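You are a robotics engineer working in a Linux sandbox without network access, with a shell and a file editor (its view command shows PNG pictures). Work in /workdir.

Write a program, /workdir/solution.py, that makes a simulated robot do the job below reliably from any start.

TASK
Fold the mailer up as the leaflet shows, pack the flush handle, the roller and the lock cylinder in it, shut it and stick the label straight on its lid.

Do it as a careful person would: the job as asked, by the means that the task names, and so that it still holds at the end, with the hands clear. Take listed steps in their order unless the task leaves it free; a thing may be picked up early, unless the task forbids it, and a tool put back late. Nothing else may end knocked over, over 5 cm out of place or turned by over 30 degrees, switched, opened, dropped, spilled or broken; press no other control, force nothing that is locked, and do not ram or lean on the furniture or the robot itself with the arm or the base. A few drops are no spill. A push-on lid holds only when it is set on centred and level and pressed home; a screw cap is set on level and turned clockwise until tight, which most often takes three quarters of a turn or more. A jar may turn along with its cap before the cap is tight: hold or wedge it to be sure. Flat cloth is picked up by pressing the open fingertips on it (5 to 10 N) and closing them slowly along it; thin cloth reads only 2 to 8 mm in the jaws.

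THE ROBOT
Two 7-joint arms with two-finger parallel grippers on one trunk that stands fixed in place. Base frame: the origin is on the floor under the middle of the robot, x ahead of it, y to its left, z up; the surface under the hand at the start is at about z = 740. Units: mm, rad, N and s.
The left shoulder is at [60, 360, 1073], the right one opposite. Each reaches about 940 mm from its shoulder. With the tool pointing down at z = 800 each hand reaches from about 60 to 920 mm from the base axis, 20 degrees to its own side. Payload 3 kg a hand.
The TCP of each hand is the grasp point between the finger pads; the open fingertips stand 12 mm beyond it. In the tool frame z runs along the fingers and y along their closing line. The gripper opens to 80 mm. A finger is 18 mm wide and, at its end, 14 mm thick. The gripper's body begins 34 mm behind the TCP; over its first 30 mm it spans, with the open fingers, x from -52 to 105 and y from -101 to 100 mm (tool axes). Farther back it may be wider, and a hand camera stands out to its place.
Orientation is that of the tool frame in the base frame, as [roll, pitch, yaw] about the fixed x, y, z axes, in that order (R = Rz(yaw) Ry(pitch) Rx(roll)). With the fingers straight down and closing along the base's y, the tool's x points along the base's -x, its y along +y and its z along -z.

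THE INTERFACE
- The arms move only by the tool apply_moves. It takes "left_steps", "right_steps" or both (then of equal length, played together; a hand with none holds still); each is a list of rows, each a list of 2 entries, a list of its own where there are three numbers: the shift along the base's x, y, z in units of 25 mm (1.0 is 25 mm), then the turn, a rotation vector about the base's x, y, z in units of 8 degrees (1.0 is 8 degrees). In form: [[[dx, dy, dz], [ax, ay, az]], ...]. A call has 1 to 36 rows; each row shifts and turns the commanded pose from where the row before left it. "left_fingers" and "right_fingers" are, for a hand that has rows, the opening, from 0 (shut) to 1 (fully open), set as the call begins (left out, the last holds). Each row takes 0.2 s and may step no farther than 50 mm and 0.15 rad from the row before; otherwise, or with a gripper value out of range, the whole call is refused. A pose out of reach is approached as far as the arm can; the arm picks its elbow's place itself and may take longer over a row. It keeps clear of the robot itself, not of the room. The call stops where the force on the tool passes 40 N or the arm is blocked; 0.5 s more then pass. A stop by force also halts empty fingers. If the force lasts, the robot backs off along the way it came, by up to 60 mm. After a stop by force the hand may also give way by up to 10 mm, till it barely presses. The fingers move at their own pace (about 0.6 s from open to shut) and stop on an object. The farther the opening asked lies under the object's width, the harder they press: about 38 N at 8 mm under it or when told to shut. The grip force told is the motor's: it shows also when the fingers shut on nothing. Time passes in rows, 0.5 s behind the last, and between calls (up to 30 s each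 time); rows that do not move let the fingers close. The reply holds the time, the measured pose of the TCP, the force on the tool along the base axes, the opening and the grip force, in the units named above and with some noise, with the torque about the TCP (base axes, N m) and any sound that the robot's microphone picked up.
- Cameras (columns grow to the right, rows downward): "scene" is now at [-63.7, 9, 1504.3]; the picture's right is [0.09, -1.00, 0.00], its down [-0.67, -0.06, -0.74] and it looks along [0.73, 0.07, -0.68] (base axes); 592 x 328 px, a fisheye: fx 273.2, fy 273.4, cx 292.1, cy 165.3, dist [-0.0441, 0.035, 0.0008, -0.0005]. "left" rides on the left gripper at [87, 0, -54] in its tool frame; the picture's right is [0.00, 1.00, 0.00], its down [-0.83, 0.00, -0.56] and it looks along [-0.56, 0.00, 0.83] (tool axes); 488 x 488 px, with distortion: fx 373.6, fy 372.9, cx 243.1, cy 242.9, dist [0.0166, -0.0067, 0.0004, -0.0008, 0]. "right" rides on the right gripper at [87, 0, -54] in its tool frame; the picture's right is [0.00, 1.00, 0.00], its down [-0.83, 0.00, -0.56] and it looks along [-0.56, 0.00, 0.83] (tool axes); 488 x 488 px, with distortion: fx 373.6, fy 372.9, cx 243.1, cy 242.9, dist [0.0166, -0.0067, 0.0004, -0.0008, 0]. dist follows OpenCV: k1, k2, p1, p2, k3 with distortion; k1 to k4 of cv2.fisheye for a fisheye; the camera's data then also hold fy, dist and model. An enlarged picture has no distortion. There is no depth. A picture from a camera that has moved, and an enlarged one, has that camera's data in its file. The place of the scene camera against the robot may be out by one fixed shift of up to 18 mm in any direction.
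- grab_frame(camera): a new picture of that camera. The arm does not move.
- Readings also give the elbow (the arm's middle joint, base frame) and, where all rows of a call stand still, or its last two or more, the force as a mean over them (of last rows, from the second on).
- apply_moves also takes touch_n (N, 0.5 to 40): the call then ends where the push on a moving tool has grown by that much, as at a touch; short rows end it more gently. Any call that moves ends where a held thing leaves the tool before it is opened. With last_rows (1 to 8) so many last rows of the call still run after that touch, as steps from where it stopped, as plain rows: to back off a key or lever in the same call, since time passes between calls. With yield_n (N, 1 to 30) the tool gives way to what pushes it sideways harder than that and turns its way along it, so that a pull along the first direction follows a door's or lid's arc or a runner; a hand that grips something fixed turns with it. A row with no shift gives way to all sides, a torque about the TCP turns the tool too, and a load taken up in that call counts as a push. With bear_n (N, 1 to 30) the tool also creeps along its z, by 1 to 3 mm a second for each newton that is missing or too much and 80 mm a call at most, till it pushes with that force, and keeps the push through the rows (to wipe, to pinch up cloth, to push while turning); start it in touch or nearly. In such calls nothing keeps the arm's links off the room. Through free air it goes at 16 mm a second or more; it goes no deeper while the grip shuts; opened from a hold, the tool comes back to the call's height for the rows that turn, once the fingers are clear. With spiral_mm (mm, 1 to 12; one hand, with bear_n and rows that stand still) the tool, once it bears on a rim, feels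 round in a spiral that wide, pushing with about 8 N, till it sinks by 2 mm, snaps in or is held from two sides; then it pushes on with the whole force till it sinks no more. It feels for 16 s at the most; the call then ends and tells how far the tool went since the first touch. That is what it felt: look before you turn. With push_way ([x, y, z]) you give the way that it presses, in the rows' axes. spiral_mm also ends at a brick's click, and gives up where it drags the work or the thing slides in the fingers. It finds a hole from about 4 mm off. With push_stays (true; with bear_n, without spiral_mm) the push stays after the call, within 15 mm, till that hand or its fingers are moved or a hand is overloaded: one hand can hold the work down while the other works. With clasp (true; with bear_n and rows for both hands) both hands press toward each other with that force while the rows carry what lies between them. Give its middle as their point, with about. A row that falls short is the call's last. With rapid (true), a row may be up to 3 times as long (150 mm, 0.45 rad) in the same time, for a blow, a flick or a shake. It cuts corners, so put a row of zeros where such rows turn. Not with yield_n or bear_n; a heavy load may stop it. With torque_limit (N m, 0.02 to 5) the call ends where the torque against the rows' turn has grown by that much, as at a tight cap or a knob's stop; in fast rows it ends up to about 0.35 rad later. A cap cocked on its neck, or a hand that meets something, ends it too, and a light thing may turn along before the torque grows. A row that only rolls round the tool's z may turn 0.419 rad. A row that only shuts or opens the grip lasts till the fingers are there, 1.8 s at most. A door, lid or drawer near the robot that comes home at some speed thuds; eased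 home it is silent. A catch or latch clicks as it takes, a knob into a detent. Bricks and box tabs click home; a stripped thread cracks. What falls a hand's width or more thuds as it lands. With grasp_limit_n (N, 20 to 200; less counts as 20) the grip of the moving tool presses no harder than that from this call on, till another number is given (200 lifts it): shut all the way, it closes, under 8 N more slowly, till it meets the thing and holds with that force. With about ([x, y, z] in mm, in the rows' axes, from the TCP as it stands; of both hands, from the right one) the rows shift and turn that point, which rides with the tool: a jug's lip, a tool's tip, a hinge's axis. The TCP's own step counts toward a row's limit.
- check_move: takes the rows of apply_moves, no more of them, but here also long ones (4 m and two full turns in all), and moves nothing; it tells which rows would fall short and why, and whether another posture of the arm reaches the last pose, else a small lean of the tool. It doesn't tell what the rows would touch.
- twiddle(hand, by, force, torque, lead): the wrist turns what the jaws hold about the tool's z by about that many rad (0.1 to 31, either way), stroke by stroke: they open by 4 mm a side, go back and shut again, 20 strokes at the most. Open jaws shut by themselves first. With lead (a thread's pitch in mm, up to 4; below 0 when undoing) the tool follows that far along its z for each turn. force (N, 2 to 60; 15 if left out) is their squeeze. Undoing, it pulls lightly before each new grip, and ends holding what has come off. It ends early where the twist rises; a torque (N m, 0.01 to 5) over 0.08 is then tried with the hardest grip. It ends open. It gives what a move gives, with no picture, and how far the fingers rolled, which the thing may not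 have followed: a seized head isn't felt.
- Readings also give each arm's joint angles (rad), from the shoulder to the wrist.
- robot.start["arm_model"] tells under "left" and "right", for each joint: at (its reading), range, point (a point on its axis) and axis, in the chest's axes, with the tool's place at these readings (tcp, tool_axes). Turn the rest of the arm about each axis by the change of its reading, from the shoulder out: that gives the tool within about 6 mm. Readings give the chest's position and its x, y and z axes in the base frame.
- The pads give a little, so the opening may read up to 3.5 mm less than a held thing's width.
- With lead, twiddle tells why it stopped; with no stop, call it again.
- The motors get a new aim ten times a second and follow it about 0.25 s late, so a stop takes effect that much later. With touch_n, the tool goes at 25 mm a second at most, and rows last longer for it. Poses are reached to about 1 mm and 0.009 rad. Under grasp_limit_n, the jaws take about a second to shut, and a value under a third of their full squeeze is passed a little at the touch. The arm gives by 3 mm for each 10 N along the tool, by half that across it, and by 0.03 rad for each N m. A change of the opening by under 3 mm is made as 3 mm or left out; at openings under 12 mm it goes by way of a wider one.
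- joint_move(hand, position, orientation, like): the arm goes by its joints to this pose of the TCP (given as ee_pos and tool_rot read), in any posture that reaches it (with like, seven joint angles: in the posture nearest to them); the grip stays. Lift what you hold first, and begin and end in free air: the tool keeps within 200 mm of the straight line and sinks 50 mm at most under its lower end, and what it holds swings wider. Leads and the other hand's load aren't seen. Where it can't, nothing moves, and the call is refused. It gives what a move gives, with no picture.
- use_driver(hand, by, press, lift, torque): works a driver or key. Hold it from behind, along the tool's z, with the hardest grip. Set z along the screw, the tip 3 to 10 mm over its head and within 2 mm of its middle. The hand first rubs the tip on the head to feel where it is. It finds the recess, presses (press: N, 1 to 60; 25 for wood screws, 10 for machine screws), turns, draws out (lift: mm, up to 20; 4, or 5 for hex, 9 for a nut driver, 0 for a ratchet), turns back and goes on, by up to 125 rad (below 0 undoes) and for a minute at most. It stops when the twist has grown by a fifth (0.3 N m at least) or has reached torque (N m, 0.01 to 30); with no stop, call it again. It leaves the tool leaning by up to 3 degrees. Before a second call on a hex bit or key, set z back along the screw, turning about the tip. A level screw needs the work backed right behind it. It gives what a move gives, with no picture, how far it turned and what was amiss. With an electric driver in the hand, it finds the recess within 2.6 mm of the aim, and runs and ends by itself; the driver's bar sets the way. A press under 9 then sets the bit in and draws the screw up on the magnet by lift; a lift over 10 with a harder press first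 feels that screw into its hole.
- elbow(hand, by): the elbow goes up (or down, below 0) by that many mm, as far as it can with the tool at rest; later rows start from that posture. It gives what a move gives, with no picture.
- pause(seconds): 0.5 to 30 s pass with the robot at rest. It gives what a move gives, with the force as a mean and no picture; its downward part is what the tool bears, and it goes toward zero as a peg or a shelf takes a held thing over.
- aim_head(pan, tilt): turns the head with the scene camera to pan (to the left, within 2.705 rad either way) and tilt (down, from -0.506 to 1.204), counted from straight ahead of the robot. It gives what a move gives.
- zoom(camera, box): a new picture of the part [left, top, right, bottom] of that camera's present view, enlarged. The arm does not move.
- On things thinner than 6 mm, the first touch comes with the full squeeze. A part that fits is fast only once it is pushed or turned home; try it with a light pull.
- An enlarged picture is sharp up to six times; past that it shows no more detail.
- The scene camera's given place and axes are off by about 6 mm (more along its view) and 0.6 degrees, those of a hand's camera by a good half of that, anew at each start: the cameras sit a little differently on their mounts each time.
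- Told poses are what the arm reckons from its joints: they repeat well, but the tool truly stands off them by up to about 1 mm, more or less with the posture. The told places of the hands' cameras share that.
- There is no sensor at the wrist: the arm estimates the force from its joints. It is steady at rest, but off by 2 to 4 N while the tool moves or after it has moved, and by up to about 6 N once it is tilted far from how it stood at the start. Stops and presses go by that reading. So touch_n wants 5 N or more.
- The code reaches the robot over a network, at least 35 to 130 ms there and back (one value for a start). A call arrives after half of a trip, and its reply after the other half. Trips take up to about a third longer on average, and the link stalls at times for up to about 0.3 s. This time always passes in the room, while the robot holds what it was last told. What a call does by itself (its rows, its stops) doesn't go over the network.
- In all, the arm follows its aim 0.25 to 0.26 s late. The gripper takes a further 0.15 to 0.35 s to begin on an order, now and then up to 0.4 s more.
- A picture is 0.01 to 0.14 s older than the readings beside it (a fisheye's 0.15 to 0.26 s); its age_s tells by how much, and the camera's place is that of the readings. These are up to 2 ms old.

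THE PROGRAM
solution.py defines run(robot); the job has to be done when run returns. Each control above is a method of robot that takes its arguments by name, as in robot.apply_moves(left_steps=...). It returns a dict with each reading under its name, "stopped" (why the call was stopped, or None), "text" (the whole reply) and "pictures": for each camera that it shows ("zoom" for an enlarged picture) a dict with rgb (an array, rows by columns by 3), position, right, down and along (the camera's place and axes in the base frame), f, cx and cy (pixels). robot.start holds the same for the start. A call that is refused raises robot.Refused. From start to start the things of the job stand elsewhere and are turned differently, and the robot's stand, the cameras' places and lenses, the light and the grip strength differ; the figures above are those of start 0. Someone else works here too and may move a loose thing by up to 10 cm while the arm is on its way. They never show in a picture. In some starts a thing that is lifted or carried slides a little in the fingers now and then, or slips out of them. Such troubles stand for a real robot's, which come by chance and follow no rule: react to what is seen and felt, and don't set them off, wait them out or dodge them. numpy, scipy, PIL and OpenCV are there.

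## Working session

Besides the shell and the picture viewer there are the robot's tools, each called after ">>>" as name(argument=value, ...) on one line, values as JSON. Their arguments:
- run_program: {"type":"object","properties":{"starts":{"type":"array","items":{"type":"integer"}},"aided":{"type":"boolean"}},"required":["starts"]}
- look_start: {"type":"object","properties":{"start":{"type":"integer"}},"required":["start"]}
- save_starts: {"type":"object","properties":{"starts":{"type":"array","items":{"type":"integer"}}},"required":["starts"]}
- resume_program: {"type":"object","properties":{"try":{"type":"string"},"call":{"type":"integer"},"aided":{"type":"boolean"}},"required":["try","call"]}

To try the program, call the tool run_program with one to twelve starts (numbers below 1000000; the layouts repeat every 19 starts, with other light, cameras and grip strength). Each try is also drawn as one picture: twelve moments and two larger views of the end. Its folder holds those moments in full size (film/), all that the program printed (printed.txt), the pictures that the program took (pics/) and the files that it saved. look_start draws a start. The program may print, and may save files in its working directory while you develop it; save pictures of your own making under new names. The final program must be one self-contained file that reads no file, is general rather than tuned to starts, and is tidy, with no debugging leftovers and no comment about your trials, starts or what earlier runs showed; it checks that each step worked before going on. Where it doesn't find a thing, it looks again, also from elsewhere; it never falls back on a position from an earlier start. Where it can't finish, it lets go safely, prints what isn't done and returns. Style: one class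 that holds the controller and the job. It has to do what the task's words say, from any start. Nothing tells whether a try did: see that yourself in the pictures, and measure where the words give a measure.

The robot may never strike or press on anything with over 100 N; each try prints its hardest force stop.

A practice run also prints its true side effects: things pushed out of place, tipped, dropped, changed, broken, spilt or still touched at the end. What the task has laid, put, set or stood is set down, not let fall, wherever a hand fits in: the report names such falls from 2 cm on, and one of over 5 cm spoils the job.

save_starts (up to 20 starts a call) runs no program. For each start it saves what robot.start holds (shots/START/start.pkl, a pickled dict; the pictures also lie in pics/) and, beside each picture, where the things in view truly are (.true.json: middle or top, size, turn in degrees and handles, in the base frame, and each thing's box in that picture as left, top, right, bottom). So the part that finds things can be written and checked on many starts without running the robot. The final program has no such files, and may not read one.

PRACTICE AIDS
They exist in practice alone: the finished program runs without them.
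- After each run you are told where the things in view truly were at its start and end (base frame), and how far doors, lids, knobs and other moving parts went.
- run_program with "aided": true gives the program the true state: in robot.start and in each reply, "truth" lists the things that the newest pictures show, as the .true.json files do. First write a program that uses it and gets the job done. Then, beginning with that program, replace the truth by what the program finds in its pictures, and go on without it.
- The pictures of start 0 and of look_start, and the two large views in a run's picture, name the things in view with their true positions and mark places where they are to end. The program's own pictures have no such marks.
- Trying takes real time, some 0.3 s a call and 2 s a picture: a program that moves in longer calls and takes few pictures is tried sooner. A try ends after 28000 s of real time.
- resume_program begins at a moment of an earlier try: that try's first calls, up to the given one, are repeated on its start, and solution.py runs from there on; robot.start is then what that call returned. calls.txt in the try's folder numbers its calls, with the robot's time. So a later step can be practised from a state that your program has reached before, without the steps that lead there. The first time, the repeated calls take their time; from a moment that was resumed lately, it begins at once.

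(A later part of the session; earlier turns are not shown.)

>>> run_program(starts=[3000,3001,3002,3004,3005,3006,3007,3009,3011,3012,3014,3016], aided=true)

```text
start 3000: the program ran to its end; ended at 1175 s after 569 calls; force stops 1, the hardest at 40 N; side effects: none; picture: runs/109_start3000/film.png
truly, at the start (base frame, mm): mailer middle [392.0, -113.0, 741.0], turned -82.0 degrees; flush handle middle [463.0, 198.0, 748.0], turned 80.0 degrees; mailer inside top [396.0, -113.0, 743.0], turned -82.0 degrees; roller middle [356.0, 238.0, 748.0], turned 171.0 degrees; lock cylinder middle [331.0, 166.0, 747.0], turned -86.0 degrees; label middle [480.0, -429.0, 815.0], turned -72.0 degrees; mailer right lid wing middle [578.0, -207.0, 741.0], turned to 0.0 degrees (shut 90.0, open 0.0); mailer right back ear middle [494.0, -230.0, 741.0], turned to 0.0 degrees (shut 90.0, open 0.0); mailer left lid wing middle [544.0, 28.0, 741.0], turned to 0.0 degrees (shut 90.0, open 0.0); mailer left back ear middle [457.0, 27.0, 741.0], turned to 0.0 degrees (shut 90.0, open 0.0); label feeder middle [517.0, -417.0, 777.0], turned -72.0 degrees; mailer lid middle [560.0, -89.0, 741.0], turned to -0.0 degrees (shut 90.0, open 0.0); mailer tuck flap middle [640.0, -78.0, 741.0], turned to -0.0 degrees (shut 90.0, open 0.0); mailer left inner wall middle [363.0, 88.0, 741.0], turned to 0.0 degrees (shut 90.0, open 0.0); mailer left wall top middle [368.0, 56.0, 741.0], turned to 0.0 degrees (shut 90.0, open 0.0); mailer back wall middle [477.0, -101.0, 741.0], turned to -0.0 degrees (shut 90.0, open 0.0)
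truly, at the end (base frame, mm): mailer middle [413.0, -24.0, 741.0], turned -97.0 degrees; label middle [414.0, -43.0, 800.0], turned -97.0 degrees; label feeder middle [517.0, -417.0, 777.0], turned -72.0 degrees; folded blue work t-shirt middle [458.0, 530.0, 769.0], turned -89.0 degrees; folded blue work t-shirt middle [453.0, 532.0, 749.0], turned -91.0 degrees; louvre slat middle [461.0, -695.0, 764.0], turned -90.0 degrees; louvre slat middle [431.0, -695.0, 764.0], turned -90.0 degrees; louvre slat middle [401.0, -695.0, 764.0], turned -90.0 degrees; white keeper strip middle [521.0, -690.0, 746.0], turned -1.0 degrees; mailer right wall top middle [400.0, -129.0, 801.0], turned to 86.0 degrees (shut 90.0, open 0.0); louvre slat middle [371.0, -695.0, 764.0], turned -90.0 degrees; white keeper strip middle [573.0, -690.0, 746.0], turned 1.0 degrees; mailer right outer wall middle [400.0, -132.0, 771.0], turned to 89.5 degrees (shut 90.0, open 0.0); mailer left wall top middle [425.0, 80.0, 801.0], turned to 86.1 degrees (shut 90.0, open 0.0); louvre slat middle [341.0, -695.0, 764.0], turned -90.0 degrees; mailer right inner wall middle [401.0, -125.0, 772.0], turned to 93.3 degrees (shut 90.0, open 0.0)
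truly, parts that move: mailer right lid wing turns from 90 (shut) to 0 (open) degrees: 0 at the start, 0 to 150.8 on the way, 89.7 at the end; mailer right back ear turns from 90 (shut) to 0 (open) degrees: 0 at the start, 0 to 147.6 on the way, 89.5 at the end; mailer left lid wing turns from 90 (shut) to 0 (open) degrees: 0 at the start, -7.5 to 152.3 on the way, 90.6 at the end; mailer left back ear turns from 90 (shut) to 0 (open) degrees: 0 at the start, -0.1 to 144.1 on the way, 89.5 at the end; mailer lid turns from 90 (shut) to 0 (open) degrees: -0 at the start, -88.7 to 91.5 on the way, 91.5 at the end; mailer tuck flap turns from 90 (shut) to 0 (open) degrees: -0 at the start, -0 to 113.7 on the way, 88.1 at the end; mailer left inner wall turns from 90 (shut) to 0 (open) degrees: 0 at the start, 0 to 154.3 on the way, 93.1 at the end; mailer left wall top turns from 90 (shut) to 0 (open) degrees: 0 at the start, -1.1 to 88.2 on the way, 86.1 at the end

start 3001: the program ran to its end; ended at 1121 s after 561 calls; force stops 1, the hardest at 40 N; side effects: none; picture: runs/109_start3001/film.png
truly, at the start (base frame, mm): mailer middle [516.0, -83.0, 741.0], turned -71.0 degrees; flush handle middle [670.0, 201.0, 748.0], turned 27.0 degrees; mailer inside top [520.0, -82.0, 743.0], turned -71.0 degrees; roller middle [457.0, 225.0, 748.0], turned 106.0 degrees; lock cylinder middle [528.0, 199.0, 747.0], turned -114.0 degrees; label middle [619.0, -436.0, 815.0], turned -55.0 degrees; mailer left inner wall middle [450.0, 109.0, 741.0], turned to 0.0 degrees (shut 90.0, open 0.0); mailer left back ear middle [554.0, 67.0, 741.0], turned to 0.0 degrees (shut 90.0, open 0.0); mailer right front ear middle [478.0, -233.0, 741.0],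 turned to -0.0 degrees (shut 90.0, open 0.0); mailer left wall top middle [460.0, 79.0, 741.0], turned to 0.0 degrees (shut 90.0, open 0.0); mailer right outer wall middle [561.0, -213.0, 741.0], turned to 0.0 degrees (shut 90.0, open 0.0); mailer right wall top middle [571.0, -244.0, 741.0], turned to 0.0 degrees (shut 90.0, open 0.0); mailer left outer wall middle [471.0, 48.0, 741.0], turned to 0.0 degrees (shut 90.0, open 0.0); mailer left lid wing middle [639.0, 85.0, 741.0], turned to 0.0 degrees (shut 90.0, open 0.0); mailer front wall middle [435.0, -111.0, 741.0], turned to 0.0 degrees (shut 90.0, open 0.0); mailer right inner wall middle [582.0, -275.0, 741.0], turned to 0.0 degrees (shut 90.0, open 0.0)
truly, at the end (base frame, mm): mailer middle [460.0, -31.0, 741.0], turned -97.0 degrees; label middle [460.0, -54.0, 800.0], turned -97.0 degrees; folded blue work t-shirt middle [558.0, 530.0, 769.0], turned -89.0 degrees; label feeder middle [650.0, -414.0, 777.0], turned -55.0 degrees; folded blue work t-shirt middle [553.0, 532.0, 749.0], turned -91.0 degrees; louvre slat middle [471.0, -695.0, 764.0], turned -90.0 degrees; louvre slat middle [501.0, -695.0, 764.0], turned -90.0 degrees; louvre slat middle [441.0, -695.0, 764.0], turned -90.0 degrees; louvre slat middle [531.0, -695.0, 764.0], turned -90.0 degrees; louvre slat middle [411.0, -695.0, 764.0], turned -90.0 degrees; mailer right wall top middle [448.0, -135.0, 801.0], turned to 85.8 degrees (shut 90.0, open 0.0); louvre slat middle [561.0, -695.0, 764.0], turned -90.0 degrees; louvre slat middle [381.0, -695.0, 764.0], turned -90.0 degrees; mailer right outer wall middle [447.0, -139.0, 771.0], turned to 89.5 degrees (shut 90.0, open 0.0); mailer right inner wall middle [448.0, -132.0, 772.0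], turned to 93.5 degrees (shut 90.0, open 0.0); mailer right lid wing middle [449.0, -128.0, 776.0], turned to 89.1 degrees (shut 90.0, open 0.0)
truly, parts that move: mailer left inner wall turns from 90 (shut) to 0 (open) degrees: 0 at the start, 0 to 154.3 on the way, 91.8 at the end; mailer left back ear turns from 90 (shut) to 0 (open) degrees: 0 at the start, 0 to 145 on the way, 89.5 at the end; mailer right front ear turns from 90 (shut) to 0 (open) degrees: -0 at the start, -11.9 to 137.5 on the way, 89.5 at the end; mailer left wall top turns from 90 (shut) to 0 (open) degrees: 0 at the start, -1.4 to 89.5 on the way, 87.4 at the end; mailer right outer wall turns from 90 (shut) to 0 (open) degrees: 0 at the start, -9.6 to 90.4 on the way, 89.5 at the end; mailer right wall top turns from 90 (shut) to 0 (open) degrees: 0 at the start, 0 to 88.2 on the way, 85.8 at the end; mailer left outer wall turns from 90 (shut) to 0 (open) degrees: 0 at the start, -0.7 to 90.6 on the way, 89.5 at the end; mailer left lid wing turns from 90 (shut) to 0 (open) degrees: 0 at the start, -7.4 to 151 on the way, 89.7 at the end
Trouble in creasing the left inner wall: not folded far enough: left inner

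start 3002: the program ran to its end; ended at 1218 s after 568 calls; force stops 1, the hardest at 40 N; side effects: none; picture: runs/109_start3002/film.png
truly, at the start (base frame, mm): mailer middle [426.0, -71.0, 741.0], turned -112.0 degrees; flush handle middle [552.0, 188.0, 748.0], turned 176.0 degrees; mailer inside top [429.0, -72.0, 743.0], turned -112.0 degrees; roller middle [304.0, 232.0, 748.0], turned -121.0 degrees; lock cylinder middle [402.0, 248.0, 747.0], turned -85.0 degrees; label middle [359.0, -407.0, 815.0], turned -96.0 degrees; mailer left inner wall middle [500.0, 118.0, 741.0], turned to 0.0 degrees (shut 90.0, open 0.0); mailer right back ear middle [457.0, -223.0, 741.0], turned to 0.0 degrees (shut 90.0, open 0.0); mailer right lid wing middle [541.0, -244.0, 741.0], turned to 0.0 degrees (shut 90.0, open 0.0); mailer left wall top middle [488.0, 88.0, 741.0], turned to 0.0 degrees (shut 90.0, open 0.0); mailer back wall middle [506.0, -103.0, 741.0], turned to -0.0 degrees (shut 90.0, open 0.0); mailer lid middle [584.0, -134.0, 741.0], turned to -0.0 degrees (shut 90.0, open 0.0); mailer right outer wall middle [375.0, -199.0, 741.0], turned to 0.0 degrees (shut 90.0, open 0.0); mailer right wall top middle [363.0, -230.0, 741.0], turned to 0.0 degrees (shut 90.0, open 0.0); mailer left outer wall middle [476.0, 57.0, 741.0], turned to 0.0 degrees (shut 90.0, open 0.0); mailer right inner wall middle [351.0, -260.0, 741.0], turned to 0.0 degrees (shut 90.0, open 0.0)
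truly, at the end (base frame, mm): label middle [359.0, -407.0, 815.0], turned -96.0 degrees; label feeder middle [397.0, -411.0, 777.0], turned -96.0 degrees; folded blue work t-shirt middle [458.0, 580.0, 769.0], turned -89.0 degrees; folded blue work t-shirt middle [453.0, 582.0, 749.0], turned -91.0 degrees; louvre slat middle [461.0, -645.0, 764.0], turned -90.0 degrees; louvre slat middle [431.0, -645.0, 764.0], turned -90.0 degrees; louvre slat middle [401.0, -645.0, 764.0], turned -90.0 degrees; white keeper strip middle [521.0, -640.0, 746.0], turned -1.0 degrees; white keeper strip middle [573.0, -640.0, 746.0], turned 1.0 degrees; louvre slat middle [311.0, -645.0, 764.0], turned -90.0 degrees; mailer right wall top middle [412.0, -136.0, 801.0], turned to 85.8 degrees (shut 90.0, open 0.0); louvre slat middle [281.0, -645.0, 764.0], turned -90.0 degrees; mailer right outer wall middle [412.0, -139.0, 771.0], turned to 89.5 degrees (shut 90.0, open 0.0); mailer right inner wall middle [412.0, -132.0, 772.0], turned to 93.5 degrees (shut 90.0, open 0.0); mailer left wall top middle [426.0, 74.0, 801.0], turned to 87.8 degrees (shut 90.0, open 0.0); mailer left outer wall middle [426.0, 77.0, 771.0], turned to 89.5 degrees (shut 90.0, open 0.0)
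truly, parts that move: mailer left inner wall turns from 90 (shut) to 0 (open) degrees: 0 at the start, 0 to 154.3 on the way, 91.5 at the end; mailer right back ear turns from 90 (shut) to 0 (open) degrees: 0 at the start, 0 to 145.9 on the way, 89.5 at the end; mailer right lid wing turns from 90 (shut) to 0 (open) degrees: 0 at the start, 0 to 149.4 on the way, 89 at the end; mailer left wall top turns from 90 (shut) to 0 (open) degrees: 0 at the start, 0 to 89.6 on the way, 87.8 at the end; mailer back wall turns from 90 (shut) to 0 (open) degrees: -0 at the start, -0 to 91.3 on the way, 90.9 at the end; mailer lid turns from 90 (shut) to 0 (open) degrees: -0 at the start, -89.6 to 91.5 on the way, 91.5 at the end; mailer right outer wall turns from 90 (shut) to 0 (open) degrees: 0 at the start, -9.2 to 90.4 on the way, 89.5 at the end; mailer right wall top turns from 90 (shut) to 0 (open) degrees: 0 at the start, 0 to 88 on the way, 85.8 at the end
Trouble in sticking the label on: stopped in row 7 (right hand): the force on the tool changed by as much as w
Trouble in sticking the label on: stopped in row 7 (right hand): the force on the tool passed its limit at 40 
Trouble in sticking the label on: stopped in row 7 (right hand): the force on the tool changed by as much as w
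Trouble in sticking the label on: stopped in row 7 (right hand): the force on the tool changed by as much as w
Trouble in sticking the label on: stopped in row 7 (right hand): the force on the tool changed by as much as w
Trouble in sticking the label on: stopped in row 7 (right hand): the force on the tool changed by as much as w
Not done: sticking the label on, pressing the label down

start 3004: the program ran to its end; ended at 1116 s after 547 calls; force stops 1, the hardest at 40 N; side effects: none; picture: runs/109_start3004/film.png
truly, at the start (base frame, mm): mailer middle [442.0, -182.0, 741.0], turned -80.0 degrees; flush handle middle [578.0, 88.0, 748.0], turned -88.0 degrees; mailer inside top [445.0, -181.0, 743.0], turned -80.0 degrees; roller middle [395.0, 200.0, 748.0], turned -30.0 degrees; lock cylinder middle [509.0, 224.0, 747.0], turned -69.0 degrees; label middle [644.0, -455.0, 815.0], turned -88.0 degrees; mailer right outer wall middle [465.0, -318.0, 741.0], turned to 0.0 degrees (shut 90.0, open 0.0); mailer right front ear middle [380.0, -324.0, 741.0], turned to -0.0 degrees (shut 90.0, open 0.0); mailer right wall top middle [470.0, -350.0, 741.0], turned to 0.0 degrees (shut 90.0, open 0.0); mailer right inner wall middle [476.0, -382.0, 741.0], turned to 0.0 degrees (shut 90.0, open 0.0); mailer right back ear middle [547.0, -296.0, 741.0], turned to 0.0 degrees (shut 90.0, open 0.0); mailer front wall middle [357.0, -197.0, 741.0], turned to 0.0 degrees (shut 90.0, open 0.0); mailer back wall middle [526.0, -168.0, 741.0], turned to -0.0 degrees (shut 90.0, open 0.0); mailer right lid wing middle [630.0, -270.0, 741.0], turned to 0.0 degrees (shut 90.0, open 0.0); mailer lid middle [610.0, -153.0, 741.0], turned to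 -0.0 degrees (shut 90.0, open 0.0); mailer left lid wing middle [590.0, -36.0, 741.0], turned to 0.0 degrees (shut 90.0, open 0.0)
truly, at the end (base frame, mm): mailer middle [450.0, -34.0, 741.0], turned -91.0 degrees; label middle [452.0, -57.0, 800.0], turned -91.0 degrees; folded blue work t-shirt middle [558.0, 480.0, 769.0], turned -89.0 degrees; folded blue work t-shirt middle [553.0, 482.0, 749.0], turned -91.0 degrees; label feeder middle [682.0, -454.0, 777.0], turned -88.0 degrees; mailer right wall top middle [448.0, -139.0, 801.0], turned to 85.6 degrees (shut 90.0, open 0.0); mailer right outer wall middle [448.0, -143.0, 771.0], turned to 89.5 degrees (shut 90.0, open 0.0); mailer right inner wall middle [448.0, -135.0, 772.0], turned to 93.7 degrees (shut 90.0, open 0.0); mailer right lid wing middle [448.0, -131.0, 776.0], turned to 89.0 degrees (shut 90.0, open 0.0); mailer right front ear middle [416.0, -138.0, 770.0], turned to 89.5 degrees (shut 90.0, open 0.0); mailer left wall top middle [452.0, 71.0, 801.0], turned to 87.6 degrees (shut 90.0, open 0.0); louvre slat middle [471.0, -745.0, 764.0], turned -90.0 degrees; louvre slat middle [501.0, -745.0, 764.0], turned -90.0 degrees; louvre slat middle [441.0, -745.0, 764.0], turned -90.0 degrees; louvre slat middle [531.0, -745.0, 764.0], turned -90.0 degrees; louvre slat middle [411.0, -745.0, 764.0], turned -90.0 degrees
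truly, parts that move: mailer right outer wall turns from 90 (shut) to 0 (open) degrees: 0 at the start, -5.3 to 90.5 on the way, 89.5 at the end; mailer right front ear turns from 90 (shut) to 0 (open) degrees: -0 at the start, -8.5 to 137.7 on the way, 89.5 at the end; mailer right wall top turns from 90 (shut) to 0 (open) degrees: 0 at the start, 0 to 88 on the way, 85.6 at the end; mailer right inner wall turns from 90 (shut) to 0 (open) degrees: 0 at the start, 0 to 154.3 on the way, 93.7 at the end; mailer right back ear turns from 90 (shut) to 0 (open) degrees: 0 at the start, 0 to 146.3 on the way, 89.5 at the end; mailer front wall turns from 90 (shut) to 0 (open) degrees: 0 at the start, 0 to 140.4 on the way, 89.5 at the end; mailer back wall turns from 90 (shut) to 0 (open) degrees: -0 at the start, -0.2 to 91.3 on the way, 90.9 at the end; mailer right lid wing turns from 90 (shut) to 0 (open) degrees: 0 at the start, 0 to 148.8 on the way, 89 at the end

start 3005: the program ran to its end; ended at 1149 s after 567 calls; force stops 2, the hardest at 40 N; side effects: none; picture: runs/109_start3005/film.png
truly, at the start (base frame, mm): mailer middle [476.0, -72.0, 741.0], turned 133.0 degrees; flush handle middle [442.0, 304.0, 748.0], turned -145.0 degrees; mailer inside top [473.0, -75.0, 743.0], turned 133.0 degrees; roller middle [336.0, 264.0, 748.0], turned 96.0 degrees; lock cylinder middle [551.0, 307.0, 747.0], turned -66.0 degrees; label middle [354.0, -407.0, 815.0], turned -86.0 degrees; mailer left inner wall middle [614.0, -221.0, 741.0], turned to 0.0 degrees (shut 90.0, open 0.0); mailer left wall top middle [592.0, -198.0, 741.0], turned to 0.0 degrees (shut 90.0, open 0.0); mailer left outer wall middle [570.0, -174.0,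 741.0], turned to -0.0 degrees (shut 90.0, open 0.0); mailer left front ear middle [626.0, -110.0, 741.0], turned to -0.0 degrees (shut 90.0, open 0.0); mailer left back ear middle [502.0, -225.0, 741.0], turned to 0.0 degrees (shut 90.0, open 0.0); mailer left lid wing middle [431.0, -276.0, 741.0], turned to 0.0 degrees (shut 90.0, open 0.0); mailer right front ear middle [450.0, 81.0, 741.0], turned to -0.0 degrees (shut 90.0, open 0.0); mailer front wall middle [539.0, -14.0, 741.0], turned to 0.0 degrees (shut 90.0, open 0.0); mailer back wall middle [413.0, -131.0, 741.0], turned to -0.0 degrees (shut 90.0, open 0.0); label feeder middle [392.0, -405.0, 777.0], turned -86.0 degrees
truly, at the end (base frame, mm): mailer middle [455.0, -13.0, 741.0], turned -94.0 degrees; label middle [454.0, -33.0, 800.0], turned -95.0 degrees; label feeder middle [391.0, -405.0, 777.0], turned -86.0 degrees; folded blue work t-shirt middle [508.0, 580.0, 769.0], turned -89.0 degrees; folded blue work t-shirt middle [503.0, 582.0, 749.0], turned -91.0 degrees; louvre slat middle [481.0, -645.0, 764.0], turned -90.0 degrees; louvre slat middle [451.0, -645.0, 764.0], turned -90.0 degrees; louvre slat middle [511.0, -645.0, 764.0], turned -90.0 degrees; louvre slat middle [421.0, -645.0, 764.0], turned -90.0 degrees; louvre slat middle [391.0, -645.0, 764.0], turned -90.0 degrees; white keeper strip middle [571.0, -640.0, 746.0], turned -1.0 degrees; louvre slat middle [361.0, -645.0, 764.0], turned -90.0 degrees; mailer right wall top middle [447.0, -118.0, 801.0], turned to 85.3 degrees (shut 90.0, open 0.0); louvre slat middle [331.0, -645.0, 764.0], turned -90.0 degrees; white keeper strip middle [623.0, -640.0, 746.0], turned 1.0 degrees; mailer left wall top middle [463.0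, 92.0, 801.0], turned to 87.3 degrees (shut 90.0, open 0.0)
truly, parts that move: mailer left inner wall turns from 90 (shut) to 0 (open) degrees: 0 at the start, 0 to 154.3 on the way, 92 at the end; mailer left wall top turns from 90 (shut) to 0 (open) degrees: 0 at the start, 0 to 89.4 on the way, 87.3 at the end; mailer left outer wall turns from 90 (shut) to 0 (open) degrees: -0 at the start, -0.5 to 90.5 on the way, 89.5 at the end; mailer left front ear turns from 90 (shut) to 0 (open) degrees: -0 at the start, -96.6 to 137.8 on the way, 89.5 at the end; mailer left back ear turns from 90 (shut) to 0 (open) degrees: 0 at the start, 0 to 145.9 on the way, 89.5 at the end; mailer left lid wing turns from 90 (shut) to 0 (open) degrees: 0 at the start, -7.4 to 149.8 on the way, 89 at the end; mailer right front ear turns from 90 (shut) to 0 (open) degrees: -0 at the start, -9.7 to 137.9 on the way, 89.5 at the end; mailer front wall turns from 90 (shut) to 0 (open) degrees: 0 at the start, 0 to 141 on the way, 89.5 at the end
Trouble in making room: stopped in row 23 (right hand): the force on the tool passed its limit at 40 N (the re

start 3006: the program ran to its end; ended at 1076 s after 515 calls; force stops 0; side effects: none; picture: runs/109_start3006/film.png
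truly, at the start (base frame, mm): mailer middle [330.0, -131.0, 741.0], turned -94.0 degrees; flush handle middle [569.0, 73.0, 748.0], turned -69.0 degrees; mailer inside top [334.0, -132.0, 743.0], turned -94.0 degrees; roller middle [312.0, 189.0, 748.0], turned 89.0 degrees; lock cylinder middle [479.0, 169.0, 747.0], turned -104.0 degrees; label middle [499.0, -429.0, 815.0], turned -59.0 degrees; label feeder middle [532.0, -409.0, 777.0], turned -59.0 degrees; mailer right lid wing middle [492.0, -262.0, 741.0], turned to 0.0 degrees (shut 90.0, open 0.0); mailer tuck flap middle [581.0, -150.0, 741.0], turned to -0.0 degrees (shut 90.0, open 0.0); mailer lid middle [500.0, -144.0, 741.0], turned to -0.0 degrees (shut 90.0, open 0.0); mailer right back ear middle [405.0, -267.0, 741.0], turned to 0.0 degrees (shut 90.0, open 0.0); mailer back wall middle [416.0, -138.0, 741.0], turned to -0.0 degrees (shut 90.0, open 0.0); mailer right outer wall middle [320.0, -269.0, 741.0], turned to 0.0 degrees (shut 90.0, open 0.0); mailer right wall top middle [318.0, -302.0, 741.0], turned to 0.0 degrees (shut 90.0, open 0.0); mailer left lid wing middle [509.0, -26.0, 741.0], turned to 0.0 degrees (shut 90.0, open 0.0); mailer right inner wall middle [315.0, -334.0, 741.0], turned to 0.0 degrees (shut 90.0, open 0.0)
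truly, at the end (base frame, mm): mailer middle [450.0, -8.0, 741.0], turned -91.0 degrees; flush handle middle [709.0, 199.0, 748.0], turned -60.0 degrees; mailer inside top [454.0, -8.0, 743.0], turned -91.0 degrees; roller middle [323.0, 217.0, 748.0], turned -156.0 degrees; lock cylinder middle [706.0, 212.0, 764.0], turned -150.0 degrees; label middle [499.0, -429.0, 815.0], turned -59.0 degrees; label feeder middle [532.0, -409.0, 777.0], turned -59.0 degrees; folded blue work t-shirt middle [458.0, 480.0, 769.0], turned -89.0 degrees; folded blue work t-shirt middle [453.0, 482.0, 749.0], turned -91.0 degrees; mailer right lid wing middle [538.0, -106.0, 850.0], turned to 89.6 degrees (shut 90.0, open 0.0); mailer left lid wing middle [540.0, 88.0, 850.0], turned to 90.5 degrees (shut 90.0, open 0.0); mailer right wall top middle [449.0, -113.0, 801.0], turned to 86.1 degrees (shut 90.0, open 0.0); mailer left wall top middle [451.0, 98.0, 801.0], turned to 88.4 degrees (shut 90.0, open 0.0); mailer right outer wall middle [449.0, -116.0, 771.0], turned to 89.5 degrees (shut 90.0, open 0.0); mailer right inner wall middle [449.0, -109.0, 772.0], turned to 93.2 degrees (shut 90.0, open 0.0); mailer left outer wall middle [451.0, 101.0, 771.0], turned to 89.5 degrees (shut 90.0, open 0.0)
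truly, parts that move: mailer right lid wing turns from 90 (shut) to 0 (open) degrees: 0 at the start, 0 to 150.4 on the way, 89.6 at the end; mailer tuck flap turns from 90 (shut) to 0 (open) degrees: -0 at the start, -0.9 to 113.9 on the way, 66.8 at the end; mailer lid turns from 90 (shut) to 0 (open) degrees: -0 at the start, -89.5 to 0.1 on the way, -54.6 at the end; mailer right back ear turns from 90 (shut) to 0 (open) degrees: 0 at the start, 0 to 147.2 on the way, 89.5 at the end; mailer back wall turns from 90 (shut) to 0 (open) degrees: -0 at the start, -0.1 to 90 on the way, 89.9 at the end; mailer right outer wall turns from 90 (shut) to 0 (open) degrees: 0 at the start, -7.1 to 90.4 on the way, 89.5 at the end; mailer right wall top turns from 90 (shut) to 0 (open) degrees: 0 at the start, 0 to 88 on the way, 86.1 at the end; mailer left lid wing turns from 90 (shut) to 0 (open) degrees: 0 at the start, -7.3 to 152.1 on the way, 90.5 at the end
Trouble in packing the flush handle: the flush handle is not in sight
Trouble in packing the flush handle: the flush handle is not in sight
Trouble in packing the flush handle: the flush handle is not in sight
Trouble in packing the flush handle: the flush handle is not in sight
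Trouble in packing the flush handle: the flush handle is not in sight
Trouble in packing the flush handle: the flush handle is not in sight
Not done: packing the flush handle, packing the roller, packing the lock cylinder, raising the lid, shutting t

start 3007: the program ran to its end; ended at 1140 s after 569 calls; force stops 1, the hardest at 40 N; side effects: none; picture: runs/109_start3007/film.png
truly, at the start (base frame, mm): mailer middle [345.0, -52.0, 741.0], turned -109.0 degrees; flush handle middle [593.0, 179.0, 748.0], turned -5.0 degrees; mailer inside top [349.0, -54.0, 743.0], turned -109.0 degrees; roller middle [427.0, 229.0, 748.0], turned -27.0 degrees; lock cylinder middle [317.0, 222.0, 747.0], turned -117.0 degrees; label middle [473.0, -422.0, 815.0], turned -61.0 degrees; mailer left inner wall middle [412.0, 139.0, 741.0], turned to 0.0 degrees (shut 90.0, open 0.0); mailer left wall top middle [401.0, 109.0, 741.0], turned to 0.0 degrees (shut 90.0, open 0.0); mailer left back ear middle [468.0, 42.0, 741.0], turned to 0.0 degrees (shut 90.0, open 0.0); mailer left outer wall middle [390.0, 78.0, 741.0], turned to 0.0 degrees (shut 90.0, open 0.0); mailer left lid wing middle [546.0, 3.0, 741.0], turned to 0.0 degrees (shut 90.0, open 0.0); mailer tuck flap middle [583.0, -135.0, 741.0], turned to -0.0 degrees (shut 90.0, open 0.0); mailer left front ear middle [308.0, 98.0, 741.0], turned to -0.0 degrees (shut 90.0, open 0.0); leaflet middle [832.0, 63.0, 873.0], turned -87.0 degrees; mailer lid middle [506.0, -108.0, 741.0], turned to -0.0 degrees (shut 90.0, open 0.0); mailer right lid wing middle [468.0, -221.0, 741.0], turned to 0.0 degrees (shut 90.0, open 0.0)
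truly, at the end (base frame, mm): mailer middle [444.0, 6.0, 741.0], turned -95.0 degrees; label middle [444.0, -11.0, 800.0], turned -95.0 degrees; label feeder middle [506.0, -404.0, 777.0], turned -61.0 degrees; folded blue work t-shirt middle [458.0, 580.0, 769.0], turned -89.0 degrees; folded blue work t-shirt middle [453.0, 582.0, 749.0], turned -91.0 degrees; louvre slat middle [461.0, -645.0, 764.0], turned -90.0 degrees; louvre slat middle [431.0, -645.0, 764.0], turned -90.0 degrees; louvre slat middle [401.0, -645.0, 764.0], turned -90.0 degrees; white keeper strip middle [521.0, -640.0, 746.0], turned -1.0 degrees; louvre slat middle [371.0, -645.0, 764.0], turned -90.0 degrees; white keeper strip middle [573.0, -640.0, 746.0], turned 1.0 degrees; mailer left wall top middle [454.0, 111.0, 801.0], turned to 88.0 degrees (shut 90.0, open 0.0); louvre slat middle [341.0, -645.0, 764.0], turned -90.0 degrees; mailer right wall top middle [435.0, -98.0, 801.0], turned to 84.7 degrees (shut 90.0, open 0.0); mailer left outer wall middle [454.0, 115.0, 771.0], turned to 89.5 degrees (shut 90.0, open 0.0); mailer left front ear middle [422.0, 114.0, 770.0], turned to 89.5 degrees (shut 90.0, open 0.0)
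truly, parts that move: mailer left inner wall turns from 90 (shut) to 0 (open) degrees: 0 at the start, 0 to 154.2 on the way, 91.3 at the end; mailer left wall top turns from 90 (shut) to 0 (open) degrees: 0 at the start, 0 to 90.1 on the way, 88 at the end; mailer left back ear turns from 90 (shut) to 0 (open) degrees: 0 at the start, 0 to 145.6 on the way, 89.5 at the end; mailer left outer wall turns from 90 (shut) to 0 (open) degrees: 0 at the start, -2.2 to 90.5 on the way, 89.5 at the end; mailer left lid wing turns from 90 (shut) to 0 (open) degrees: 0 at the start, -7.4 to 150.2 on the way, 89.2 at the end; mailer tuck flap turns from 90 (shut) to 0 (open) degrees: -0 at the start, -0.5 to 114.2 on the way, 88.1 at the end; mailer left front ear turns from 90 (shut) to 0 (open) degrees: -0 at the start, -8.4 to 137.6 on the way, 89.5 at the end; mailer lid turns from 90 (shut) to 0 (open) degrees: -0 at the start, -89.8 to 91.5 on the way, 91.5 at the end
Trouble in making room: stopped in row 11 (right hand): the force on the tool passed its limit at 40 N (the re

start 3009: the program ran to its end; ended at 1112 s after 558 calls; force stops 0; side effects: none; picture: runs/109_start3009/film.png
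truly, at the start (base frame, mm): mailer middle [569.0, 109.0, 741.0], turned 162.0 degrees; flush handle middle [752.0, 292.0, 748.0], turned -169.0 degrees; mailer inside top [568.0, 105.0, 743.0], turned 162.0 degrees; roller middle [483.0, 333.0, 748.0], turned -113.0 degrees; lock cylinder middle [568.0, 284.0, 747.0], turned -60.0 degrees; label middle [602.0, -318.0, 815.0], turned -97.0 degrees; mailer right front ear middle [472.0, 230.0, 741.0], turned to -0.0 degrees (shut 90.0, open 0.0); mailer left lid wing middle [628.0, -91.0, 741.0], turned to 0.0 degrees (shut 90.0, open 0.0); mailer front wall middle [596.0, 191.0, 741.0], turned to 0.0 degrees (shut 90.0, open 0.0); mailer left back ear middle [666.0, -12.0, 741.0], turned to 0.0 degrees (shut 90.0, open 0.0); mailer tuck flap middle [490.0, -129.0, 741.0], turned to -0.0 degrees (shut 90.0, open 0.0); mailer lid middle [516.0, -53.0, 741.0], turned to -0.0 degrees (shut 90.0, open 0.0); label feeder middle [640.0, -323.0, 777.0], turned -97.0 degrees; mailer right outer wall middle [438.0, 153.0, 741.0], turned to -0.0 degrees (shut 90.0, open 0.0); mailer right wall top middle [407.0, 163.0, 741.0], turned to -0.0 degrees (shut 90.0, open 0.0); mailer right inner wall middle [376.0, 173.0, 741.0], turned to -0.0 degrees (shut 90.0, open 0.0)
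truly, at the end (base frame, mm): mailer middle [464.0, 62.0, 741.0], turned -94.0 degrees; label middle [465.0, 42.0, 800.0], turned -94.0 degrees; label feeder middle [640.0, -323.0, 777.0], turned -97.0 degrees; louvre slat middle [491.0, -595.0, 764.0], turned -90.0 degrees; louvre slat middle [461.0, -595.0, 764.0], turned -90.0 degrees; folded blue work t-shirt middle [608.0, 630.0, 769.0], turned -89.0 degrees; louvre slat middle [521.0, -595.0, 764.0], turned -90.0 degrees; louvre slat middle [431.0, -595.0, 764.0], turned -90.0 degrees; louvre slat middle [551.0, -595.0, 764.0], turned -90.0 degrees; folded blue work t-shirt middle [603.0, 632.0, 749.0], turned -91.0 degrees; louvre slat middle [581.0, -595.0, 764.0], turned -90.0 degrees; louvre slat middle [611.0, -595.0, 764.0], turned -90.0 degrees; mailer left wall top middle [470.0, 167.0, 801.0], turned to 88.7 degrees (shut 90.0, open 0.0); white keeper strip middle [671.0, -590.0, 746.0], turned -1.0 degrees; mailer left outer wall middle [470.0, 170.0, 771.0], turned to 89.5 degrees (shut 90.0, open 0.0); mailer left front ear middle [438.0, 169.0, 770.0], turned to 89.5 degrees (shut 90.0, open 0.0)
truly, parts that move: mailer right front ear turns from 90 (shut) to 0 (open) degrees: -0 at the start, -96.8 to 137.3 on the way, 89.5 at the end; mailer left lid wing turns from 90 (shut) to 0 (open) degrees: 0 at the start, -7.7 to 151.4 on the way, 90 at the end; mailer front wall turns from 90 (shut) to 0 (open) degrees: 0 at the start, 0 to 141.2 on the way, 89.5 at the end; mailer left back ear turns from 90 (shut) to 0 (open) degrees: 0 at the start, -0.1 to 145.9 on the way, 89.5 at the end; mailer tuck flap turns from 90 (shut) to 0 (open) degrees: -0 at the start, -1.2 to 114.2 on the way, 88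 at the end; mailer lid turns from 90 (shut) to 0 (open) degrees: -0 at the start, -89.6 to 91.5 on the way, 91.5 at the end; mailer right outer wall turns from 90 (shut) to 0 (open) degrees: -0 at the start, -0.6 to 90.5 on the way, 89.5 at the end; mailer right wall top turns from 90 (shut) to 0 (open) degrees: -0 at the start, -0 to 87.4 on the way, 84.8 at the end
Trouble in creasing the front wall: a hand fell short of its way

start 3011: the program ran to its end; ended at 1190 s after 572 calls; force stops 0; side effects: none; picture: runs/109_start3011/film.png
truly, at the start (base frame, mm): mailer middle [395.0, -151.0, 741.0], turned -77.0 degrees; flush handle middle [588.0, 89.0, 748.0], turned 38.0 degrees; mailer inside top [399.0, -150.0, 743.0], turned -77.0 degrees; roller middle [361.0, 120.0, 748.0], turned 20.0 degrees; lock cylinder middle [462.0, 160.0, 747.0], turned -110.0 degrees; label middle [399.0, -534.0, 815.0], turned -117.0 degrees; mailer left lid wing middle [535.0, 3.0, 741.0], turned to 0.0 degrees (shut 90.0, open 0.0); mailer right lid wing middle [588.0, -228.0, 741.0], turned to 0.0 degrees (shut 90.0, open 0.0); mailer right back ear middle [506.0, -258.0, 741.0], turned to 0.0 degrees (shut 90.0, open 0.0); leaflet middle [806.0, -213.0, 873.0], turned -87.0 degrees; mailer right inner wall middle [440.0, -349.0, 741.0], turned to 0.0 degrees (shut 90.0, open 0.0); mailer left back ear middle [448.0, -5.0, 741.0], turned to 0.0 degrees (shut 90.0, open 0.0); mailer right wall top middle [433.0, -317.0, 741.0], turned to 0.0 degrees (shut 90.0, open 0.0); mailer right outer wall middle [426.0, -285.0, 741.0], turned to -0.0 degrees (shut 90.0, open 0.0); mailer left inner wall middle [349.0, 47.0, 741.0], turned to 0.0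 degrees (shut 90.0, open 0.0); mailer left wall top middle [357.0, 16.0, 741.0], turned to 0.0 degrees (shut 90.0, open 0.0)
truly, at the end (base frame, mm): mailer middle [418.0, -65.0, 741.0], turned -98.0 degrees; label middle [417.0, -86.0, 800.0], turned -98.0 degrees; folded blue work t-shirt middle [458.0, 430.0, 769.0], turned -89.0 degrees; label feeder middle [433.0, -551.0, 777.0], turned -117.0 degrees; folded blue work t-shirt middle [453.0, 432.0, 749.0], turned -91.0 degrees; mailer right wall top middle [404.0, -169.0, 801.0], turned to 85.0 degrees (shut 90.0, open 0.0); mailer right outer wall middle [404.0, -172.0, 771.0], turned to 89.5 degrees (shut 90.0, open 0.0); mailer right inner wall middle [405.0, -165.0, 772.0], turned to 94.3 degrees (shut 90.0, open 0.0); mailer right lid wing middle [406.0, -161.0, 776.0], turned to 90.0 degrees (shut 90.0, open 0.0); mailer right front ear middle [373.0, -165.0, 770.0], turned to 89.5 degrees (shut 90.0, open 0.0); louvre slat middle [461.0, -795.0, 764.0], turned -90.0 degrees; louvre slat middle [431.0, -795.0, 764.0], turned -90.0 degrees; white keeper strip middle [521.0, -790.0, 746.0], turned -1.0 degrees; louvre slat middle [401.0, -795.0, 764.0], turned -90.0 degrees; mailer left wall top middle [432.0, 40.0, 801.0], turned to 87.1 degrees (shut 90.0, open 0.0); louvre slat middle [371.0, -795.0, 764.0], turned -90.0 degrees
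truly, parts that move: mailer left lid wing turns from 90 (shut) to 0 (open) degrees: 0 at the start, -6.6 to 152.8 on the way, 90.6 at the end; mailer right lid wing turns from 90 (shut) to 0 (open) degrees: 0 at the start, -0.2 to 151.4 on the way, 90 at the end; mailer right back ear turns from 90 (shut) to 0 (open) degrees: 0 at the start, 0 to 146.9 on the way, 89.5 at the end; mailer right inner wall turns from 90 (shut) to 0 (open) degrees: 0 at the start, 0 to 154.2 on the way, 94.3 at the end; mailer left back ear turns from 90 (shut) to 0 (open) degrees: 0 at the start, -0.1 to 144.9 on the way, 89.5 at the end; mailer right wall top turns from 90 (shut) to 0 (open) degrees: 0 at the start, 0 to 87.3 on the way, 85 at the end; mailer right outer wall turns from 90 (shut) to 0 (open) degrees: -0 at the start, -6.1 to 90.4 on the way, 89.5 at the end; mailer left inner wall turns from 90 (shut) to 0 (open) degrees: 0 at the start, 0 to 154.3 on the way, 92.1 at the end

start 3012: the program ran to its end; ended at 1122 s after 534 calls; force stops 0; side effects: none; picture: runs/109_start3012/film.png
truly, at the start (base frame, mm): mailer middle [531.0, -124.0, 741.0], turned -86.0 degrees; flush handle middle [750.0, 133.0, 748.0], turned 94.0 degrees; mailer inside top [535.0, -124.0, 743.0], turned -86.0 degrees; roller middle [375.0, 151.0, 748.0], turned 123.0 degrees; lock cylinder middle [467.0, 181.0, 747.0], turned -46.0 degrees; label middle [656.0, -441.0, 815.0], turned -95.0 degrees; mailer right inner wall middle [545.0, -327.0, 741.0], turned to 0.0 degrees (shut 90.0, open 0.0); mailer right wall top middle [543.0, -295.0, 741.0], turned to 0.0 degrees (shut 90.0, open 0.0); mailer right outer wall middle [541.0, -262.0, 741.0],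 turned to -0.0 degrees (shut 90.0, open 0.0); label feeder middle [694.0, -445.0, 777.0], turned -95.0 degrees; mailer right back ear middle [625.0, -248.0, 741.0], turned to 0.0 degrees (shut 90.0, open 0.0); mailer right front ear middle [456.0, -259.0, 741.0], turned to -0.0 degrees (shut 90.0, open 0.0); mailer right lid wing middle [710.0, -231.0, 741.0], turned to 0.0 degrees (shut 90.0, open 0.0); mailer left inner wall middle [518.0, 79.0, 741.0], turned to 0.0 degrees (shut 90.0, open 0.0); mailer back wall middle [617.0, -118.0, 741.0], turned to -0.0 degrees (shut 90.0, open 0.0); mailer front wall middle [446.0, -130.0, 741.0], turned to 0.0 degrees (shut 90.0, open 0.0)
truly, at the end (base frame, mm): mailer middle [457.0, -30.0, 741.0], turned -96.0 degrees; label middle [457.0, -51.0, 800.0], turned -96.0 degrees; folded blue work t-shirt middle [558.0, 480.0, 769.0], turned -89.0 degrees; folded blue work t-shirt middle [553.0, 482.0, 749.0], turned -91.0 degrees; label feeder middle [694.0, -445.0, 777.0], turned -95.0 degrees; mailer right wall top middle [447.0, -135.0, 801.0], turned to 85.9 degrees (shut 90.0, open 0.0); mailer right outer wall middle [446.0, -138.0, 771.0], turned to 89.5 degrees (shut 90.0, open 0.0); mailer right inner wall middle [447.0, -131.0, 772.0], turned to 93.4 degrees (shut 90.0, open 0.0); mailer right lid wing middle [448.0, -127.0, 776.0], turned to 89.0 degrees (shut 90.0, open 0.0); mailer left wall top middle [468.0, 75.0, 801.0], turned to 87.7 degrees (shut 90.0, open 0.0); mailer right front ear middle [415.0, -131.0, 770.0], turned to 89.5 degrees (shut 90.0, open 0.0); louvre slat middle [471.0, -745.0, 764.0], turned -90.0 degrees; louvre slat middle [501.0, -745.0, 764.0], turned -90.0 degrees; louvre slat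 middle [441.0, -745.0, 764.0], turned -90.0 degrees; louvre slat middle [531.0, -745.0, 764.0], turned -90.0 degrees; mailer left outer wall middle [468.0, 78.0, 771.0], turned to 89.5 degrees (shut 90.0, open 0.0)
truly, parts that move: mailer right inner wall turns from 90 (shut) to 0 (open) degrees: 0 at the start, 0 to 154.4 on the way, 93.4 at the end; mailer right wall top turns from 90 (shut) to 0 (open) degrees: 0 at the start, 0 to 88.2 on the way, 85.9 at the end; mailer right outer wall turns from 90 (shut) to 0 (open) degrees: -0 at the start, -9.7 to 90.5 on the way, 89.5 at the end; mailer right back ear turns from 90 (shut) to 0 (open) degrees: 0 at the start, 0 to 146 on the way, 89.5 at the end; mailer right front ear turns from 90 (shut) to 0 (open) degrees: -0 at the start, -10.4 to 138 on the way, 89.5 at the end; mailer right lid wing turns from 90 (shut) to 0 (open) degrees: 0 at the start, -0.1 to 149.3 on the way, 89 at the end; mailer left inner wall turns from 90 (shut) to 0 (open) degrees: 0 at the start, 0 to 154.2 on the way, 91.6 at the end; mailer back wall turns from 90 (shut) to 0 (open) degrees: -0 at the start, -0.1 to 91.3 on the way, 90.9 at the end

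start 3014: the program ran to its end; ended at 1228 s after 588 calls; force stops 2, the hardest at 40 N; side effects: none; picture: runs/109_start3014/film.png
truly, at the start (base frame, mm): mailer middle [455.0, 38.0, 741.0], turned 170.0 degrees; flush handle middle [520.0, 229.0, 748.0], turned 95.0 degrees; mailer inside top [454.0, 34.0, 743.0], turned 170.0 degrees; roller middle [632.0, 227.0, 748.0], turned -18.0 degrees; lock cylinder middle [430.0, 285.0, 747.0], turned -82.0 degrees; label middle [429.0, -385.0, 815.0], turned -90.0 degrees; leaflet middle [805.0, -50.0, 873.0], turned -90.0 degrees; mailer left lid wing middle [542.0, -151.0, 741.0], turned to 0.0 degrees (shut 90.0, open 0.0); mailer left back ear middle [568.0, -68.0, 741.0], turned to 0.0 degrees (shut 90.0, open 0.0); folded blue work t-shirt middle [458.0, 580.0, 769.0], turned -89.0 degrees; mailer left inner wall middle [655.0, 3.0, 741.0], turned to 0.0 degrees (shut 90.0, open 0.0); mailer left wall top middle [623.0, 8.0, 741.0], turned to 0.0 degrees (shut 90.0, open 0.0); mailer left outer wall middle [591.0, 14.0, 741.0], turned to -0.0 degrees (shut 90.0, open 0.0); folded blue work t-shirt middle [453.0, 582.0, 749.0], turned -91.0 degrees; mailer lid middle [426.0, -130.0, 741.0], turned to -0.0 degrees (shut 90.0, open 0.0); mailer back wall middle [440.0, -47.0, 741.0], turned to -0.0 degrees (shut 90.0, open 0.0)
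truly, at the end (base frame, mm): mailer middle [424.0, -10.0, 741.0], turned -92.0 degrees; label middle [426.0, -30.0, 800.0], turned -92.0 degrees; label feeder middle [467.0, -386.0, 777.0], turned -90.0 degrees; folded blue work t-shirt middle [458.0, 580.0, 769.0], turned -89.0 degrees; folded blue work t-shirt middle [453.0, 582.0, 749.0], turned -91.0 degrees; louvre slat middle [461.0, -645.0, 764.0], turned -90.0 degrees; louvre slat middle [431.0, -645.0, 764.0], turned -90.0 degrees; louvre slat middle [401.0, -645.0, 764.0], turned -90.0 degrees; white keeper strip middle [521.0, -640.0, 746.0], turned -1.0 degrees; louvre slat middle [371.0, -645.0, 764.0], turned -90.0 degrees; white keeper strip middle [573.0, -640.0, 746.0], turned 1.0 degrees; louvre slat middle [341.0, -645.0, 764.0], turned -90.0 degrees; mailer right wall top middle [422.0, -115.0, 801.0], turned to 86.3 degrees (shut 90.0, open 0.0); mailer left wall top middle [427.0, 95.0, 801.0], turned to 87.0 degrees (shut 90.0, open 0.0); louvre slat middle [311.0, -645.0, 764.0], turned -90.0 degrees; mailer right outer wall middle [421.0, -119.0, 771.0], turned to 89.5 degrees (shut 90.0, open 0.0)
truly, parts that move: mailer left lid wing turns from 90 (shut) to 0 (open) degrees: 0 at the start, -7.1 to 151.3 on the way, 89.7 at the end; mailer left back ear turns from 90 (shut) to 0 (open) degrees: 0 at the start, 0 to 144 on the way, 89.5 at the end; mailer left inner wall turns from 90 (shut) to 0 (open) degrees: 0 at the start, 0 to 154.3 on the way, 92.2 at the end; mailer left wall top turns from 90 (shut) to 0 (open) degrees: 0 at the start, 0 to 89.1 on the way, 87 at the end; mailer left outer wall turns from 90 (shut) to 0 (open) degrees: -0 at the start, -0.3 to 90.5 on the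 way, 89.5 at the end; mailer lid turns from 90 (shut) to 0 (open) degrees: -0 at the start, -89.7 to 91.5 on the way, 91.5 at the end; mailer back wall turns from 90 (shut) to 0 (open) degrees: -0 at the start, -0 to 91.3 on the way, 90.9 at the end; mailer right outer wall turns from 90 (shut) to 0 (open) degrees: -0 at the start, -5.3 to 90.5 on the way, 89.5 at the end
Trouble in creasing the right inner wall: not folded far enough: right inner

start 3016: the program ran to its end; ended at 1171 s after 558 calls; force stops 0; side effects: none; picture: runs/109_start3016/film.png
truly, at the start (base frame, mm): mailer middle [374.0, -122.0, 741.0], turned -94.0 degrees; flush handle middle [553.0, 147.0, 748.0], turned -97.0 degrees; mailer inside top [378.0, -122.0, 743.0], turned -94.0 degrees; roller middle [328.0, 180.0, 748.0], turned 45.0 degrees; lock cylinder middle [436.0, 212.0, 747.0], turned -56.0 degrees; label middle [406.0, -482.0, 815.0], turned -69.0 degrees; mailer right back ear middle [449.0, -258.0, 741.0], turned to 0.0 degrees (shut 90.0, open 0.0); mailer right lid wing middle [536.0, -253.0, 741.0], turned to 0.0 degrees (shut 90.0, open 0.0); mailer right outer wall middle [364.0, -259.0, 741.0], turned to 0.0 degrees (shut 90.0, open 0.0); mailer right wall top middle [361.0, -292.0, 741.0], turned to 0.0 degrees (shut 90.0, open 0.0); mailer right inner wall middle [358.0, -324.0, 741.0], turned to 0.0 degrees (shut 90.0, open 0.0); mailer back wall middle [460.0, -129.0, 741.0], turned to -0.0 degrees (shut 90.0, open 0.0); mailer lid middle [544.0, -135.0, 741.0], turned to -0.0 degrees (shut 90.0, open 0.0); label feeder middle [441.0, -468.0, 777.0], turned -69.0 degrees; mailer right front ear middle [280.0, -245.0, 741.0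], turned to -0.0 degrees (shut 90.0, open 0.0); mailer tuck flap middle [625.0, -141.0, 741.0], turned to -0.0 degrees (shut 90.0, open 0.0)
truly, at the end (base frame, mm): mailer middle [403.0, 2.0, 741.0], turned -97.0 degrees; label middle [403.0, -16.0, 800.0], turned -98.0 degrees; label feeder middle [441.0, -468.0, 777.0], turned -69.0 degrees; folded blue work t-shirt middle [458.0, 480.0, 769.0], turned -89.0 degrees; folded blue work t-shirt middle [453.0, 482.0, 749.0], turned -91.0 degrees; mailer left wall top middle [416.0, 106.0, 801.0], turned to 87.0 degrees (shut 90.0, open 0.0); mailer right wall top middle [390.0, -102.0, 801.0], turned to 84.9 degrees (shut 90.0, open 0.0); mailer left outer wall middle [417.0, 110.0, 771.0], turned to 89.5 degrees (shut 90.0, open 0.0); mailer left inner wall middle [416.0, 103.0, 772.0], turned to 92.3 degrees (shut 90.0, open 0.0); mailer left lid wing middle [416.0, 98.0, 777.0], turned to 90.0 degrees (shut 90.0, open 0.0); mailer left front ear middle [385.0, 110.0, 770.0], turned to 89.5 degrees (shut 90.0, open 0.0); mailer right outer wall middle [390.0, -106.0, 771.0], turned to 89.5 degrees (shut 90.0, open 0.0); mailer right inner wall middle [391.0, -99.0, 772.0], turned to 94.3 degrees (shut 90.0, open 0.0); mailer right lid wing middle [392.0, -94.0, 776.0], turned to 89.9 degrees (shut 90.0, open 0.0); mailer right front ear middle [358.0, -98.0, 770.0], turned to 89.5 degrees (shut 90.0, open 0.0); louvre slat middle [461.0, -745.0, 764.0], turned -90.0 degrees
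truly, parts that move: mailer right back ear turns from 90 (shut) to 0 (open) degrees: 0 at the start, 0 to 146.5 on the way, 89.5 at the end; mailer right lid wing turns from 90 (shut) to 0 (open) degrees: 0 at the start, 0 to 151.4 on the way, 89.9 at the end; mailer right outer wall turns from 90 (shut) to 0 (open) degrees: 0 at the start, -1 to 90.4 on the way, 89.5 at the end; mailer right wall top turns from 90 (shut) to 0 (open) degrees: 0 at the start, 0 to 87.5 on the way, 84.9 at the end; mailer right inner wall turns from 90 (shut) to 0 (open) degrees: 0 at the start, 0 to 154.4 on the way, 94.3 at the end; mailer back wall turns from 90 (shut) to 0 (open) degrees: -0 at the start, -0 to 91.3 on the way, 90.9 at the end; mailer lid turns from 90 (shut) to 0 (open) degrees: -0 at the start, -88.8 to 91.5 on the way, 91.5 at the end; mailer right front ear turns from 90 (shut) to 0 (open) degrees: -0 at the start, -96.6 to 137.7 on the way, 89.5 at the end
```

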